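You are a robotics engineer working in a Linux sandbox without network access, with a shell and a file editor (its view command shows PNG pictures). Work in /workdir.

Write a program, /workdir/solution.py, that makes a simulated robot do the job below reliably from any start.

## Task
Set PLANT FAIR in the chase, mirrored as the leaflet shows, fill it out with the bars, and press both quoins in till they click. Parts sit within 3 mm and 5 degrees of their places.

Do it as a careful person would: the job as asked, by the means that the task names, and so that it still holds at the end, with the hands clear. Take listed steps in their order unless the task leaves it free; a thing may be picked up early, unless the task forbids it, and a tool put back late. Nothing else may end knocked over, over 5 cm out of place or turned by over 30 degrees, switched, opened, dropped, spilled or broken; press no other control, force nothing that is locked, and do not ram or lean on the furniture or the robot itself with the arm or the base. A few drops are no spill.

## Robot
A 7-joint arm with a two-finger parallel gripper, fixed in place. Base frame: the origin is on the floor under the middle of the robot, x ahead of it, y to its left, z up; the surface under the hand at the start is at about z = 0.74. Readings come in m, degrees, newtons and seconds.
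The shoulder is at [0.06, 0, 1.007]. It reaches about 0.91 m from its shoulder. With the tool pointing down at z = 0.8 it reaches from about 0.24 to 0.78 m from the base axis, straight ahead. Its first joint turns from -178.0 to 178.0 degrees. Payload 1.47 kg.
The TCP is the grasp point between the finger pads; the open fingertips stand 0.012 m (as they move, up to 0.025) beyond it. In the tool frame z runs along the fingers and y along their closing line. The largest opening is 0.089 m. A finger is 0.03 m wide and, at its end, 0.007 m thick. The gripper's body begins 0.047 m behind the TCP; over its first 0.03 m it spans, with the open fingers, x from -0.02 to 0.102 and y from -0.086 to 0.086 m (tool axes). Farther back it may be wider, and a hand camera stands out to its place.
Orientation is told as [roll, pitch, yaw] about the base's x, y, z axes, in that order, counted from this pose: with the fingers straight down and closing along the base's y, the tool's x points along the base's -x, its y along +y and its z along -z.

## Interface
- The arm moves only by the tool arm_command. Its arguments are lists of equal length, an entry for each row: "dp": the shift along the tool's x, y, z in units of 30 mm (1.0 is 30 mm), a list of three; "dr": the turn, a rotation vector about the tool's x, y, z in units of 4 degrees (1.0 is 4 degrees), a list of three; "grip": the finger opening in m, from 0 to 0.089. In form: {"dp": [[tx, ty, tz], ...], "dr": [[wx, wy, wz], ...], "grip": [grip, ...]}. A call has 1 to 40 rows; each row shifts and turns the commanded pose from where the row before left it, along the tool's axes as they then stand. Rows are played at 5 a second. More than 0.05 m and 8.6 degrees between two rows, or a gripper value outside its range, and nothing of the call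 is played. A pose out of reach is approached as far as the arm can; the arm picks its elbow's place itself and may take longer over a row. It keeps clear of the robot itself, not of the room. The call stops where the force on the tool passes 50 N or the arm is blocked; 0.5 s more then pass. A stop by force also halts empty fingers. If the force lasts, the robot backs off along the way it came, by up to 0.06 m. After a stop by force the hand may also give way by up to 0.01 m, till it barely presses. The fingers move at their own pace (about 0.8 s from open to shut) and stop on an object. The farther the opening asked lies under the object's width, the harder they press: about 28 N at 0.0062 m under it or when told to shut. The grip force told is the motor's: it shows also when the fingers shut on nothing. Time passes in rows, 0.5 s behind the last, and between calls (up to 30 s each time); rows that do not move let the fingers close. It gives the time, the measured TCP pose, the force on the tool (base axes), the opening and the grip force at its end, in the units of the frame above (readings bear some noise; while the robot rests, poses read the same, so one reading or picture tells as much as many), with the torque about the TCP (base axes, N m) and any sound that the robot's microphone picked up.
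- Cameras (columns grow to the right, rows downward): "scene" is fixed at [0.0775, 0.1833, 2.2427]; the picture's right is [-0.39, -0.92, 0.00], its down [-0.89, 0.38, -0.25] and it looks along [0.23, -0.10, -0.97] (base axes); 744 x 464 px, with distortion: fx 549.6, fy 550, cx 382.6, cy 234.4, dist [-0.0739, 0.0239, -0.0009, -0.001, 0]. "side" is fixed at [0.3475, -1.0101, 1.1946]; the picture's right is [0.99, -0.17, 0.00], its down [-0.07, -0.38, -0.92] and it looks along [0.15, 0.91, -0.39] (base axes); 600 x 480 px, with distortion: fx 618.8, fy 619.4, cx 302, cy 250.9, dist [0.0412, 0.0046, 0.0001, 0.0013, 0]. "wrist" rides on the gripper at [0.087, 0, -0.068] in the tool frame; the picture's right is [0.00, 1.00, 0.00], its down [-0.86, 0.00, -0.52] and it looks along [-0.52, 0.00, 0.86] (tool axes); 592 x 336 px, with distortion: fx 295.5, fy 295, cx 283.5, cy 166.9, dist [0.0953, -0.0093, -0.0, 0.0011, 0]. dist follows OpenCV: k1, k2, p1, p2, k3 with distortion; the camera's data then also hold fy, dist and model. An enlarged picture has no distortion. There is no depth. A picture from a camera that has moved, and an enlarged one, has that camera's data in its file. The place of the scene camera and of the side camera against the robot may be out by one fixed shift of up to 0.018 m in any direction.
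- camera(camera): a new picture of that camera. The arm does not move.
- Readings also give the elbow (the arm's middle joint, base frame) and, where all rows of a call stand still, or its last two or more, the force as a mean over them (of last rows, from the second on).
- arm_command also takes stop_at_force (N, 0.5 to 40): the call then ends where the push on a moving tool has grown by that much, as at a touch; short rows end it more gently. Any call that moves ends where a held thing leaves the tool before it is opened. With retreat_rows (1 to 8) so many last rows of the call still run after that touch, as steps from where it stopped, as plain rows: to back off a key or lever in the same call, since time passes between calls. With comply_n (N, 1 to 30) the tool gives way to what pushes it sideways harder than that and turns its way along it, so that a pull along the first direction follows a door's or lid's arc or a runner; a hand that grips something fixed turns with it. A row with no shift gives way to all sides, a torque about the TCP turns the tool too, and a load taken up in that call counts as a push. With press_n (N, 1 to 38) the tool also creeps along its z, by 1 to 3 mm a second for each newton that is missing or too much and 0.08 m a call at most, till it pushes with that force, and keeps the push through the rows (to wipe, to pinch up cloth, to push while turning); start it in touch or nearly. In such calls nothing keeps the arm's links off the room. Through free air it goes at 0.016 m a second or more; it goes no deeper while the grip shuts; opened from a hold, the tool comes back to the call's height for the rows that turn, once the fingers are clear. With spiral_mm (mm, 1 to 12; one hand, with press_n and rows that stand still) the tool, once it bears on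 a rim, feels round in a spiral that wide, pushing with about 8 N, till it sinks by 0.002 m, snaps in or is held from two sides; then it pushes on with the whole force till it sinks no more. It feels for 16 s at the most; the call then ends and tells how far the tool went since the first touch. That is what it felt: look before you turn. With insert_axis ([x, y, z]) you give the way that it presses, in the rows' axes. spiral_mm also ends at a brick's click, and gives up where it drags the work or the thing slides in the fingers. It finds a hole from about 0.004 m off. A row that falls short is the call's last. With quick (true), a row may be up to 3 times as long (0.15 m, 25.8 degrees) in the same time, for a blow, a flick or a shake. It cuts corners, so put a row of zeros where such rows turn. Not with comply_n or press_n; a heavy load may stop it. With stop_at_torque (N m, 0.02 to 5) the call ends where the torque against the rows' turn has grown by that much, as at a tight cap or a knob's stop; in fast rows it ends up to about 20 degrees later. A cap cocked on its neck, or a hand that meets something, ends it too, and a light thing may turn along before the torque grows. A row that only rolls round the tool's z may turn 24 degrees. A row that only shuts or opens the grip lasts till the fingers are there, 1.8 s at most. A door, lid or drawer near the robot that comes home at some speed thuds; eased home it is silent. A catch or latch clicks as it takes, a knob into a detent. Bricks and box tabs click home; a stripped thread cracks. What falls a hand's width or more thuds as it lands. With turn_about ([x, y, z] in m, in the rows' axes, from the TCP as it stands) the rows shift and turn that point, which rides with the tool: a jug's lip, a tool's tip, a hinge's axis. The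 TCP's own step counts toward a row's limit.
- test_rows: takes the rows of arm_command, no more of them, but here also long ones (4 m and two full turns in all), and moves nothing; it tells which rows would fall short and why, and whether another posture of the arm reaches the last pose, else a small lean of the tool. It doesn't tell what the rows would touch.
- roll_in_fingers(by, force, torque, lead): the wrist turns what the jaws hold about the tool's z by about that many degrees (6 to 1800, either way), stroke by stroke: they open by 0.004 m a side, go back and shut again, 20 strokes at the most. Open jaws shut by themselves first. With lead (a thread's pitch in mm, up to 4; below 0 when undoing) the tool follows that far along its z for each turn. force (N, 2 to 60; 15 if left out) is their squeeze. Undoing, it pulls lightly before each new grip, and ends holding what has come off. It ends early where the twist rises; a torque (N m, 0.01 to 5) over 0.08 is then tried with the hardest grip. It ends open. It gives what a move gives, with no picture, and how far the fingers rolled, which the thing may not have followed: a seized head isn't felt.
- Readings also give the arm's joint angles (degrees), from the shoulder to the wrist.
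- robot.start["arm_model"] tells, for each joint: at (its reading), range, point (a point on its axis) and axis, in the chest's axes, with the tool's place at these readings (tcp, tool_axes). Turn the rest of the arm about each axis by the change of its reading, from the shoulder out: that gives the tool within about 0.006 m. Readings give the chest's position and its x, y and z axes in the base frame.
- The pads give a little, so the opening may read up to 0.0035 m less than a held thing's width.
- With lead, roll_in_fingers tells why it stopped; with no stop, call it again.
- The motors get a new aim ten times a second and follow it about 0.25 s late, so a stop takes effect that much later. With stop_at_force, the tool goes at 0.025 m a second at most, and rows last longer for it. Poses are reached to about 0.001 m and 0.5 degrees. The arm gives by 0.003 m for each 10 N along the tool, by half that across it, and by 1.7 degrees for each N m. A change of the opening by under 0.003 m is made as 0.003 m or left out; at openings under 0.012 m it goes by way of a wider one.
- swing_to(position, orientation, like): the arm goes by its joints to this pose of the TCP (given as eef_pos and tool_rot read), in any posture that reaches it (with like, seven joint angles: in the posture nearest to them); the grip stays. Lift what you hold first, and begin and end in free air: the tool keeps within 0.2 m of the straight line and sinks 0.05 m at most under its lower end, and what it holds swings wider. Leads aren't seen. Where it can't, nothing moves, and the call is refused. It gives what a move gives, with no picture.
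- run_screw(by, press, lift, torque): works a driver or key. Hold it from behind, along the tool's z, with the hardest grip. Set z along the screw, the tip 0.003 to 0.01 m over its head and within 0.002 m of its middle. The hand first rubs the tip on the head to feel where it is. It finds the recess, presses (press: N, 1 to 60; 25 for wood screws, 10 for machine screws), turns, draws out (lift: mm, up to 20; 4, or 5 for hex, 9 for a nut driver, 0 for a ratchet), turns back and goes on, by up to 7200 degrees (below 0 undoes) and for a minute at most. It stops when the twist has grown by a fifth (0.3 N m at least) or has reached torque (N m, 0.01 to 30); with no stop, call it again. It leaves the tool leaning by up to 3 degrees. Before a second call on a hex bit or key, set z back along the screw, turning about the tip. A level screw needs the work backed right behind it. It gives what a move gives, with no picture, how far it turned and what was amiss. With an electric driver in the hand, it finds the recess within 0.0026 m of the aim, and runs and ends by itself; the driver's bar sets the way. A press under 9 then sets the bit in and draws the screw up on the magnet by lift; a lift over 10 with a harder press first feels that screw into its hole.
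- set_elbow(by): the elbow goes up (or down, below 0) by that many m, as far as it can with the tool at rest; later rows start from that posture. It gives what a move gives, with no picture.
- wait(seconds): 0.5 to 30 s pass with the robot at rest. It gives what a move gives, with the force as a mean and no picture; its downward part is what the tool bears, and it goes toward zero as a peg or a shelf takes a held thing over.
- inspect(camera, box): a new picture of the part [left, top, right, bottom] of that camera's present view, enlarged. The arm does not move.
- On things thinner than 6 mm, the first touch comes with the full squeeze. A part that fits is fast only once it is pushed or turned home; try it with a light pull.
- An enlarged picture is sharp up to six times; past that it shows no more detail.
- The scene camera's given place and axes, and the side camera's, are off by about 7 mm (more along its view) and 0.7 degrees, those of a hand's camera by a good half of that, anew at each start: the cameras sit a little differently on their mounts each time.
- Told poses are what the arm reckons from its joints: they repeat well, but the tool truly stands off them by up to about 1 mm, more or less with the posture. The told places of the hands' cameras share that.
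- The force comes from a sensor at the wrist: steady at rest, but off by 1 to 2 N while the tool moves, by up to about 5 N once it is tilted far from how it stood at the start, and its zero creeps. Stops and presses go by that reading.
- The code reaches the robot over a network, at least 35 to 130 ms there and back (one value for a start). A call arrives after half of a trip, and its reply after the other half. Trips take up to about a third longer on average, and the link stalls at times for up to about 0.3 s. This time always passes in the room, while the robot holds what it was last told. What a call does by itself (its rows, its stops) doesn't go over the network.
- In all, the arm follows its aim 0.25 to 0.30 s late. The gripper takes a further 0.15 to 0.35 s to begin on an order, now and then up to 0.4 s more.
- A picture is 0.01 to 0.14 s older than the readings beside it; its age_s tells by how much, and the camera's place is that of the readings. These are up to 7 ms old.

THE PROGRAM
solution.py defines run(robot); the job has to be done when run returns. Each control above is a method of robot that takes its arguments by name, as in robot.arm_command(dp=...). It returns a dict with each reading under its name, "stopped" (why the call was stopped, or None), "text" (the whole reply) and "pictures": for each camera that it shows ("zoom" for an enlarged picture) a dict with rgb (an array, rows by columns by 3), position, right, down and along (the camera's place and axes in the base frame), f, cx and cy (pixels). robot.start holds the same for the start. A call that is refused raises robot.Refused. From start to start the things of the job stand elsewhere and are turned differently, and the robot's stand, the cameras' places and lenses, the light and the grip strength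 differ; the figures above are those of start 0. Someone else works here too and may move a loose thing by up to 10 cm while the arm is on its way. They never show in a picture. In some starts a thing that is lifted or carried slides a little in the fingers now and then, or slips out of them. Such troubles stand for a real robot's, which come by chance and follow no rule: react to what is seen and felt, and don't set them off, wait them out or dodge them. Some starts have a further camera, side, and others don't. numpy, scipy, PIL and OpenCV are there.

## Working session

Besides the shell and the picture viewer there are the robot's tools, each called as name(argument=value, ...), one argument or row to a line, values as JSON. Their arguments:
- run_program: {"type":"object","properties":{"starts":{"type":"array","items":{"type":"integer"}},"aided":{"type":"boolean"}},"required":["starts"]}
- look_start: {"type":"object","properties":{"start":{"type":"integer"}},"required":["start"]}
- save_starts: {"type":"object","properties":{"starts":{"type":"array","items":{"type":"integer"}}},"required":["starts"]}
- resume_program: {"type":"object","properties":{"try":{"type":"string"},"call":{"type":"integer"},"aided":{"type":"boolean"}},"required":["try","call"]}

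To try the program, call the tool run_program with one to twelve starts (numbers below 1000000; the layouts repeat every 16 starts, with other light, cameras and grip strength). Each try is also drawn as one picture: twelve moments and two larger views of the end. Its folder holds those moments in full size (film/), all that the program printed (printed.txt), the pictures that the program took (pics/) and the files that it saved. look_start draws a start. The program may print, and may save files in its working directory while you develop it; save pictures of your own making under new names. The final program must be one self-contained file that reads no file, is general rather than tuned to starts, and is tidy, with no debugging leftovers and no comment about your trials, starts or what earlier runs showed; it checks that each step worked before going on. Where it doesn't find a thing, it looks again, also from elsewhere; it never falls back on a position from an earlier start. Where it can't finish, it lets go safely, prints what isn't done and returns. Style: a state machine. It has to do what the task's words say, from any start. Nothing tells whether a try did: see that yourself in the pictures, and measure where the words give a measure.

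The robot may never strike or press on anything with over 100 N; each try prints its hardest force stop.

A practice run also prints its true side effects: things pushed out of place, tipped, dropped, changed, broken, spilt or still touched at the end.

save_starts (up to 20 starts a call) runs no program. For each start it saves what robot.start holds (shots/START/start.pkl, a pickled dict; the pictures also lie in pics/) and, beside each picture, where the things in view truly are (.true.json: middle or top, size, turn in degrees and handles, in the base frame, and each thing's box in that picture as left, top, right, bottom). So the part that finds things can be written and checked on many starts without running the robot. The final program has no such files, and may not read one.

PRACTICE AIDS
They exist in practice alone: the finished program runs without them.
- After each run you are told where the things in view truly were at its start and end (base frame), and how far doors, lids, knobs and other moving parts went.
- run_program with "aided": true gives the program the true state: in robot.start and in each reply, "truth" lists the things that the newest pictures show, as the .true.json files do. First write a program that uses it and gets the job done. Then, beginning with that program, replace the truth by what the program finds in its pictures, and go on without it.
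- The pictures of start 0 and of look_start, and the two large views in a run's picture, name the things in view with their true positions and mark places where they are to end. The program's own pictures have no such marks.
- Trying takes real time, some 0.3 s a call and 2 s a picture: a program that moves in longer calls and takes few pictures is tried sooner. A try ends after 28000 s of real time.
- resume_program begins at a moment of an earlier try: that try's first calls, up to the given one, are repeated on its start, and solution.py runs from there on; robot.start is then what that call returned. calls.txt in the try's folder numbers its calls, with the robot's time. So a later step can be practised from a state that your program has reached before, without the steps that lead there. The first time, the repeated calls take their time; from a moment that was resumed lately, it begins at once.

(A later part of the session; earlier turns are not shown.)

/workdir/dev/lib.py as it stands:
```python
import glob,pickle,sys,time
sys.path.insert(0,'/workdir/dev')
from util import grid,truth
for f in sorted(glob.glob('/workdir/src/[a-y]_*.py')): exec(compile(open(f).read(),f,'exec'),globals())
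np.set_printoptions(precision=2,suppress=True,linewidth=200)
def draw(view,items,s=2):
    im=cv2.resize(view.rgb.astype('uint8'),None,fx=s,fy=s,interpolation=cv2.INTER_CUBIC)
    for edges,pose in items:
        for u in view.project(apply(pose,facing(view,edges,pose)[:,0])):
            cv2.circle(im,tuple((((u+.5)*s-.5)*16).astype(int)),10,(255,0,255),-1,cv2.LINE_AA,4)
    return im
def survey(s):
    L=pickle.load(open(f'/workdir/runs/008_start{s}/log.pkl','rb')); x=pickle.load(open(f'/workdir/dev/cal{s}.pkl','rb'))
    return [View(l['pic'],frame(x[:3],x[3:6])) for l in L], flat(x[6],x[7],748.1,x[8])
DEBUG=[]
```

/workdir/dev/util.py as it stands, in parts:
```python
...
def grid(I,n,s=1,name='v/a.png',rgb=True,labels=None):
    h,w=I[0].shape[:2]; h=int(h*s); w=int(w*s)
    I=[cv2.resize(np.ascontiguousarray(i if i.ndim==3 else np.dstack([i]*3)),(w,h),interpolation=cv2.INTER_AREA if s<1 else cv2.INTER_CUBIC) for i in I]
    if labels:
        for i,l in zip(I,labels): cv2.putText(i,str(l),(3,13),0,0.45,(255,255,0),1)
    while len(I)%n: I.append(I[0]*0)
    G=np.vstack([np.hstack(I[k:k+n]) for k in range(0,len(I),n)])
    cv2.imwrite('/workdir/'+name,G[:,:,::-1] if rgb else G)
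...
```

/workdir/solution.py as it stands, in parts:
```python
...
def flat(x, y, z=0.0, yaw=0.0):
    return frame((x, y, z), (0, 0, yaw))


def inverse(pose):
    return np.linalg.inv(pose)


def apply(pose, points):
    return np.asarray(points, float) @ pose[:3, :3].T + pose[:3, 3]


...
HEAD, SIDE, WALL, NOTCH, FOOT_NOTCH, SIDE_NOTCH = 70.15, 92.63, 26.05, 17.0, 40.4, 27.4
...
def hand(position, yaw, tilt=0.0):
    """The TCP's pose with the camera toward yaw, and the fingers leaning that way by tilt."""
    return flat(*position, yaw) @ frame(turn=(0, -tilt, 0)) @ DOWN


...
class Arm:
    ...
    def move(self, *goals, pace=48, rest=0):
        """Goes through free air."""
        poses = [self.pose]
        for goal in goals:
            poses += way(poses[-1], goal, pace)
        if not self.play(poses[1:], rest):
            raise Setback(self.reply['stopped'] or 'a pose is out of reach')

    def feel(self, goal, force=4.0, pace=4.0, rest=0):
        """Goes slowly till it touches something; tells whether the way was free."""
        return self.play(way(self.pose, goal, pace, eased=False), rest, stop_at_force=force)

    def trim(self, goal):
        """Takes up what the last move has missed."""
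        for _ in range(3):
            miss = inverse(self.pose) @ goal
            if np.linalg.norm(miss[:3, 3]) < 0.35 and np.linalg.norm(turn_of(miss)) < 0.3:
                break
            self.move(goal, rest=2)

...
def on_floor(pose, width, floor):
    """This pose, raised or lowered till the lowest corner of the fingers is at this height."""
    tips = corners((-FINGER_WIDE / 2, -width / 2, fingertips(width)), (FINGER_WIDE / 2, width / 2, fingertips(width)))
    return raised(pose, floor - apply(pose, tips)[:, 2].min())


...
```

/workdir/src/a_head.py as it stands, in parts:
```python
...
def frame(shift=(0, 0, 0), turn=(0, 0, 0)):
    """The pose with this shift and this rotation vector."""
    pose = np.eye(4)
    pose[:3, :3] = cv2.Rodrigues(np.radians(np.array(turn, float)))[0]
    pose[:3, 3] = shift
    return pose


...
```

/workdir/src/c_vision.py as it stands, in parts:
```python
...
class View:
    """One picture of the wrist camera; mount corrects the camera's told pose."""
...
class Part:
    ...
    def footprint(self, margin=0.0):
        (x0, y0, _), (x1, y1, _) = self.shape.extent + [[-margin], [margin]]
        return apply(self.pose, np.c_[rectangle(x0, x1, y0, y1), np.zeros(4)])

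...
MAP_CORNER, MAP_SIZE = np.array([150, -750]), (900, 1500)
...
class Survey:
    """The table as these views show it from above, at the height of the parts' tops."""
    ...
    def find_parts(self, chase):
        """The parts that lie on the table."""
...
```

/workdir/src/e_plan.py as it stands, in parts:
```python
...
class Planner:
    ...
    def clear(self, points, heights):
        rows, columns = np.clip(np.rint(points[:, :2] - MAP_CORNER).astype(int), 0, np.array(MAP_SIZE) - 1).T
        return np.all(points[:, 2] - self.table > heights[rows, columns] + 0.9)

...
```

```bash
cd /workdir && cat >> dev/lib.py <<'E'
def say(*a): pass
def load(run):
    """calls (index = call number) and states"""
    L=pickle.load(open(glob.glob(f'/workdir/runs/{run}*/log.pkl')[0],'rb'))
    return [l for l in L if l[0]!='state'],[(l[1],l[2]) for l in L if l[0]=='state']
def state_at(S,n): return [s for _,s in S if s['call']<n][-1]
def vw(C,S,n): return View(C[n][2]['pictures']['zoom'],state_at(S,n)['mount'])
def pose_of(r):
    p=frame(1000*np.array(r['eef_pos'])); p[:3,:3]=Rotation.from_euler('xyz',r['tool_rot'],degrees=True).as_matrix()*(-1,1,-1); return p
def show(C,a,b):
    for n in range(a,b):
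        k,args,r=C[n]
        if k=='inspect': print(n,'pic'); continue
        print(n,len(args.get('dp',[])),args.get('stop_at_force',''),r['time'],np.array(r['eef_pos'])*1000,r['tool_rot'],'F',r['force'],'M',r['moment'],'w',r['gripper_width'],r['finger_force'],(r['stopped'] or '')[:40])
E
cat > /tmp/a.py <<'E'
exec(open('/workdir/dev/lib.py').read())
C,S=load('009'); show(C,34,62)
s=state_at(S,34); print(sorted(p[0] for p in s['parts'])); print(sorted(p[0] for p in state_at(S,83)['parts']))
out=[]
for ids in ([n for n in range(20) if C[n][0]=='inspect'],[n for n in range(65,83) if C[n][0]=='inspect']):
    V=[View(C[n][2]['pictures']['zoom'],s['mount']) for n in ids]; DEBUG.clear()
    U=Survey(V,s['table'],s['grey']); P=U.find_parts(s['chase']); print(DEBUG)
    im=U.rgb.astype('uint8')
    for p in P: cv2.polylines(im,[np.rint((p.footprint()[:,:2]-MAP_CORNER)[:,::-1]).astype('int32')],True,(255,0,255),1)
    out.append(im[::-1,::-1])
grid(out,1,0.9)
grid([vw(C,S,n).rgb.astype('uint8') for n in range(34,62) if C[n][0]=='inspect'],2,1,'v/b.png')
E
python3 /tmp/a.py
```

```text
34 26  63.9 [390.8 -17.6 970.2] [-0.2, 0.3, -113.3] F [0.2, 0.4, 0.1] M [-0.06, 0.03, 0.0] w 0.0885 0.1 
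35 pic
36 7  66.0 [388.4 -25.  798.2] [0.2, -0.3, -113.2] F [0.1, 0.4, 0.6] M [-0.07, 0.0, 0.0] w 0.0369 0.0 
37 10 4.0 68.6 [387.8 -24.2 768.3] [0.0, 0.2, -113.2] F [0.4, 0.1, -0.2] M [-0.02, 0.05, 0.0] w 0.0369 0.1 
38 3  70.3 [387.8 -24.3 768.5] [0.0, 0.3, -113.7] F [0.3, -0.1, 0.0] M [0.05, 0.04, 0.01] w 0.0247 27.8 
39 3  71.5 [387.8 -24.2 768.5] [0.0, 0.3, -113.7] F [0.0, 0.1, 0.1] M [0.04, -0.02, 0.01] w 0.0247 28.0 
40 4  72.9 [388.  -23.4 811.6] [0.0, 0.3, -113.7] F [-0.2, 0.5, -1.3] M [-0.05, -0.04, -0.01] w 0.0247 27.6 
41 14  76.3 [648.5   6.9 808.6] [0.0, 0.0, -90.1] F [0.0, 0.2, -0.8] M [-0.02, -0.01, 0.0] w 0.0247 28.1 
42 pic
43 3  77.5 [649.4   4.6 802.3] [-0.1, 0.0, -89.6] F [0.0, 0.4, -0.9] M [-0.05, -0.01, 0.0] w 0.0247 27.8 
44 3  78.7 [649.5   4.6 802. ] [-0.6, 0.1, -90.1] F [0.2, 0.2, -0.8] M [-0.01, 0.02, 0.01] w 0.0247 28.1 
45 3  79.9 [648.9   5.5 802.7] [0.0, 0.6, -90.1] F [0.1, 0.4, -1.2] M [-0.04, 0.01, 0.0] w 0.0247 28.2 
46 3  81.1 [649.5   4.5 802.4] [-0.1, 0.1, -90.1] F [-0.1, 0.3, -0.9] M [-0.03, -0.02, 0.0] w 0.0247 28.1 
47 13 4 84.3 [648.7   5.  777.2] [-0.1, 0.1, -90.1] F [0.1, 0.6, -0.9] M [-0.07, 0.01, 0.0] w 0.0247 28.1 
48 3  85.9 [647.5   5.1 776.9] [-0.2, 0.1, -90.1] F [-2.5, 0.9, 0.4] M [-0.12, 0.05, 0.01] w 0.0289 0.1 
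49 3  87.0 [647.5   5.1 776.9] [-0.2, 0.1, -90.1] F [-2.5, 0.8, 0.5] M [-0.1, 0.05, 0.0] w 0.0289 0.0 
50 4  88.4 [649.4   4.9 817.9] [0.0, 0.1, -90.1] F [0.3, 0.7, 0.0] M [-0.11, 0.04, -0.01] w 0.0293 0.1 
51 4  89.8 [623.3 -10.  802.3] [0.0, 0.1, -90.1] F [0.5, 0.2, 0.1] M [-0.03, 0.06, 0.0] w 0.0 20.7 
52 7 4.0 91.9 [624.3  -9.9 781.6] [0.0, 0.1, -90.1] F [0.4, 0.3, 0.9] M [-0.06, 0.04, 0.0] w 0.0 20.2 stopped in row 7: the force on the tool 
53 6 5 93.4 [632.2 -10.2 781.5] [0.1, 0.1, -90.1] F [0.1, 0.0, 2.3] M [-0.06, -0.04, 0.0] w 0.0 20.5 stopped in row 5: the force on the tool 
54 4  94.8 [636.9 -10.2 805. ] [0.0, 0.1, -89.6] F [-0.2, -0.2, -0.1] M [0.02, -0.03, 0.0] w 0.0 20.9 
55 7  96.8 [662.4  14.2 986.7] [0.0, 0.1, -89.6] F [0.1, 0.4, 0.0] M [-0.06, 0.01, 0.0] w 0.0889 0.1 
56 pic
57 34  104.3 [ 553.6 -507.4  971.2] [0.0, 12.3, 84.3] F [0.3, 1.0, 0.1] M [-0.15, 0.03, 0.0] w 0.0889 0.1 
58 pic
59 7  106.3 [ 553.4 -521.5  800. ] [0.0, 11.9, 84.2] F [-0.2, 0.5, 0.0] M [-0.07, -0.04, 0.01] w 0.0365 0.0 
60 10 4.0 108.9 [ 552.7 -528.5  770.8] [0.0, 11.9, 84.2] F [0.2, 0.3, 0.0] M [-0.05, 0.01, 0.0] w 0.0365 0.0 
61 3  110.7 [ 552.7 -528.5  770.9] [0.0, 11.9, 84.2] F [0.2, 0.3, 0.1] M [-0.03, 0.01, 0.0] w 0.0 22.6 
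['A', 'A', 'E', 'I', 'L', 'N', 'P', 'R', 'T', 'flower', 'flower', 'long metal bar', 'long quoin', 'long wooden bar', 'reglet', 'short metal bar', 'short quoin', 'short wooden bar']
['A', 'A', 'E', 'I', 'N', 'P', 'R', 'T', 'flower', 'flower', 'long quoin', 'long wooden bar', 'reglet', 'short metal bar', 'short quoin', 'short wooden bar']
[('A', 1.77, 0.94), ('flower', 1.74, 0.79), ('T', 1.7, 1.17), ('A', 1.68, 0.85), ('flower', 1.64, 0.86), ('I', 1.64, 0.0), ('L', 1.62, 1.14), ('E', 1.56, 1.4), ('N', 1.51, 1.09), ('R', 1.49, 1.3), ('P', 1.48, 1.22)]
[('A', 1.75, 0.0), ('A', 1.7, 0.91), ('flower', 1.67, 0.78), ('I', 1.66, 0.0), ('T', 1.63, 1.24), ('flower', 1.61, 0.82), ('N', 1.6, 1.14), ('E', 1.59, 1.36), ('P', 1.52, 1.25), ('R', 1.42, 1.23)]
```

View /workdir/v/a.png

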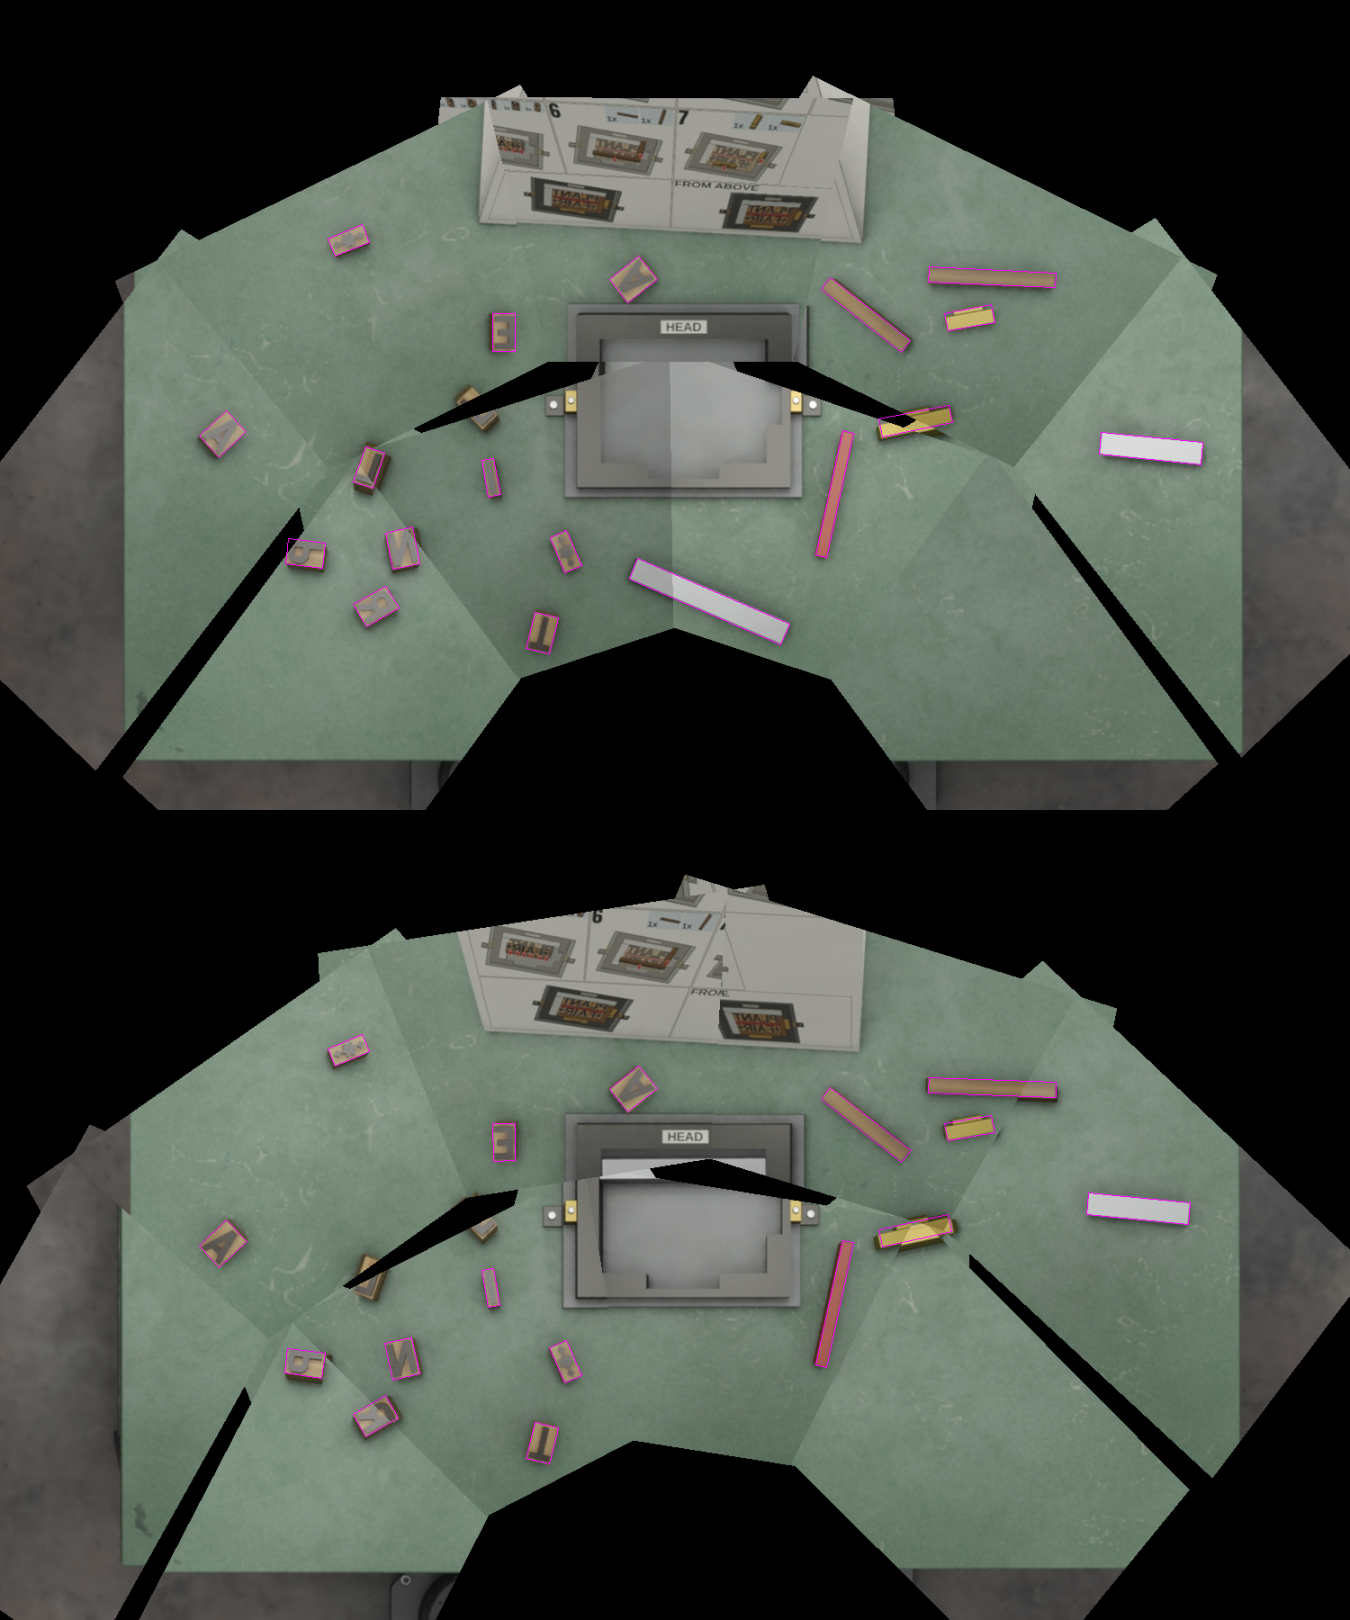

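View /workdir/v/b.png

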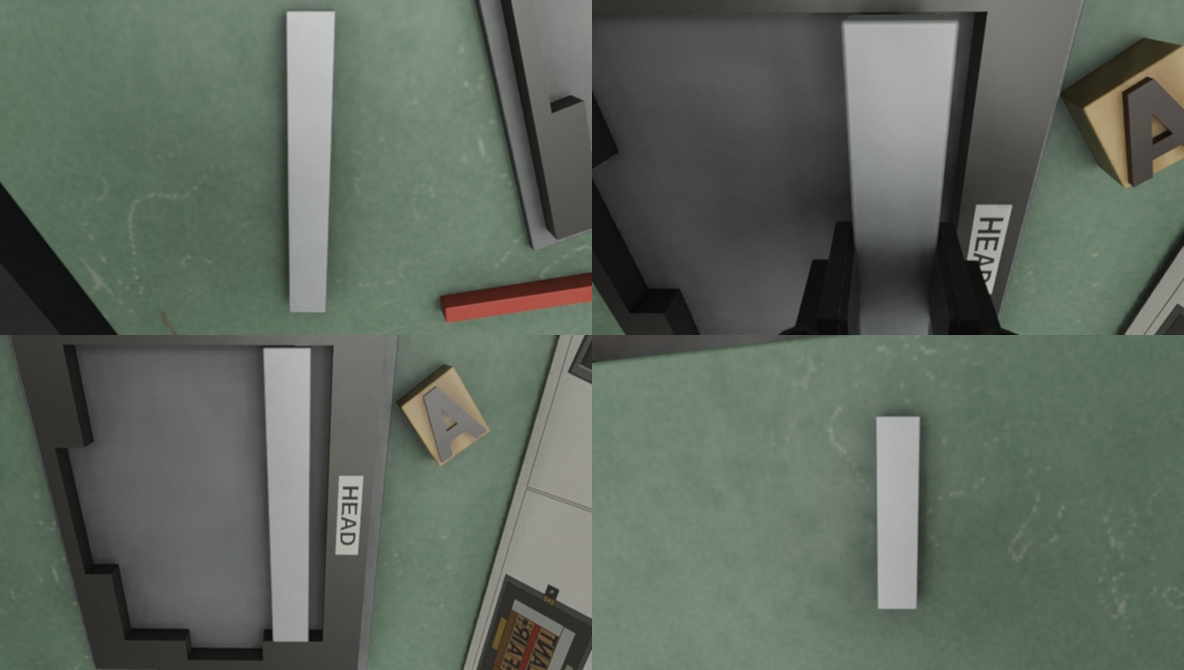

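```bash
cd /workdir && cat > dev/exp1.py <<'E'

def _run(robot):
    arm=Arm(robot); ch=flat(604.99,-10.2,748.2,0.04)
    arm.opening=0.0
    def at(x,y,h,yaw): return on_floor(hand(apply(ch,(x,y,0)),yaw),0,748.2+h)
    arm.move(at(40,0,40,-90),rest=3)
    for yaw,x0,hs in ((-90,50,(14,12,9,6,2)),(0,46,(14,8,2))):
        arm.move(at(40,0,40,yaw),rest=3)
        for h in hs:
            arm.move(at(x0,0,h+1,yaw),rest=3); arm.trim(at(x0,0,h,yaw))
            free=arm.feel(at(68,0,h,yaw),3,0.7,rest=0)
            p=(inverse(ch)@arm.pose)[:3,3]
            say(yaw,'tip below wall top',16.1-(p[2]-24.3),'thick',HEAD-p[0],free,arm.reply['force'])
    arm.move(at(40,0,60,0))
E
cat src/[a-z]_*.py dev/exp1.py > solution.py
```

```text
(no output)
```

resume_program(
  try="009_start1",
  call=33,
)

```text
start 1: the program ran to its end; ended at 130 s after 41 calls; force stops 0; side effects: none; picture: runs/010_start1/film.png
truly, at the start (base frame, m): long metal bar middle [0.382, -0.039, 0.749], turned 67.0 degrees; short metal bar middle [0.552, -0.53, 0.749], turned 84.0 degrees; red reglet middle [0.501, -0.178, 0.749], turned -12.0 degrees; short wooden bar middle [0.701, -0.213, 0.749], turned -128.0 degrees; long wooden bar middle [0.742, -0.353, 0.749], turned -92.0 degrees; wood type t block middle [0.347, 0.147, 0.752], turned 77.0 degrees; wood type n block middle [0.441, 0.303, 0.752], turned -77.0 degrees; wood type a block middle [0.74, 0.046, 0.752], turned 39.0 degrees; wood type l block middle [0.531, 0.34, 0.752], turned -109.0 degrees; wood type p block middle [0.435, 0.411, 0.752], turned -8.0 degrees; flower ornament middle [0.783, 0.363, 0.752], turned -158.0 degrees; wood type r block middle [0.376, 0.332, 0.752], turned -150.0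 degrees; wood type i block middle [0.52, 0.204, 0.752], turned -80.0 degrees; wood type a block middle [0.568, 0.503, 0.752], turned -136.0 degrees; wood type f block middle [0.597, 0.22, 0.752], turned 134.0 degrees; flower ornament middle [0.438, 0.121, 0.752], turned -67.0 degrees
truly, at the end (base frame, m): long metal bar middle [0.382, -0.039, 0.749], turned 67.0 degrees; short metal bar middle [0.552, -0.53, 0.749], turned 84.0 degrees; red reglet middle [0.501, -0.178, 0.749], turned -12.0 degrees; short wooden bar middle [0.701, -0.213, 0.749], turned -128.0 degrees; long wooden bar middle [0.742, -0.353, 0.749], turned -92.0 degrees; wood type t block middle [0.347, 0.147, 0.752], turned 77.0 degrees; wood type n block middle [0.441, 0.303, 0.752], turned -77.0 degrees; wood type a block middle [0.74, 0.046, 0.752], turned 39.0 degrees; wood type l block middle [0.531, 0.34, 0.752], turned -109.0 degrees; wood type p block middle [0.435, 0.411, 0.752], turned -8.0 degrees; flower ornament middle [0.783, 0.363, 0.752], turned -158.0 degrees; wood type r block middle [0.376, 0.332, 0.752], turned -150.0 degrees; wood type i block middle [0.52, 0.204, 0.752], turned -80.0 degrees; wood type a block middle [0.568, 0.503, 0.752], turned -136.0 degrees; wood type f block middle [0.597, 0.22, 0.752], turned 134.0 degrees; flower ornament middle [0.438, 0.121, 0.752], turned -67.0 degrees
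```

```bash
cd /workdir; cat runs/010_start1/trace.txt | tail -40; ls runs; wc -l src/*.py dev/*.py
```

```text
-90 tip below wall top 2.1 thick 6.34 False [-0.3, 0.4, 0.0]
-90 tip below wall top 4.6 thick 6.44 False [-0.6, 0.4, 0.3]
-90 tip below wall top 7.3 thick 6.64 False [-0.4, 0.3, 0.6]
-90 tip below wall top 10.3 thick 13.14 False [-0.6, 0.8, 0.0]
-90 tip below wall top 13.8 thick 13.04 False [-0.4, 0.6, 0.2]
0 tip below wall top 2.4 thick 14.84 False [-0.4, 0.0, 0.2]
0 tip below wall top 7.9 thick 14.94 False [-0.7, 0.5, 0.3]
0 tip below wall top 14.2 thick 15.04 False [-0.1, 0.1, 0.1]
002_start1
003_start1
004_start1
005_start1
006_start1
007_start1
008_start0
008_start1
008_start2
008_start3
008_start4
008_start5
008_start6
008_start7
009_start1
010_start1
   63 src/a_head.py
  141 src/b_shapes.py
  271 src/c_vision.py
  133 src/d_arm.py
  169 src/e_plan.py
  300 src/f_job.py
   30 src/z_dev.py
   38 dev/arm0.py
   66 dev/ba1.py
   79 dev/ba2.py
   14 dev/exp1.py
   17 dev/glyph.py
   35 dev/kin.py
   29 dev/lib.py
   19 dev/m2.py
   90 dev/meas.py
   32 dev/util.py
 1526 total
```

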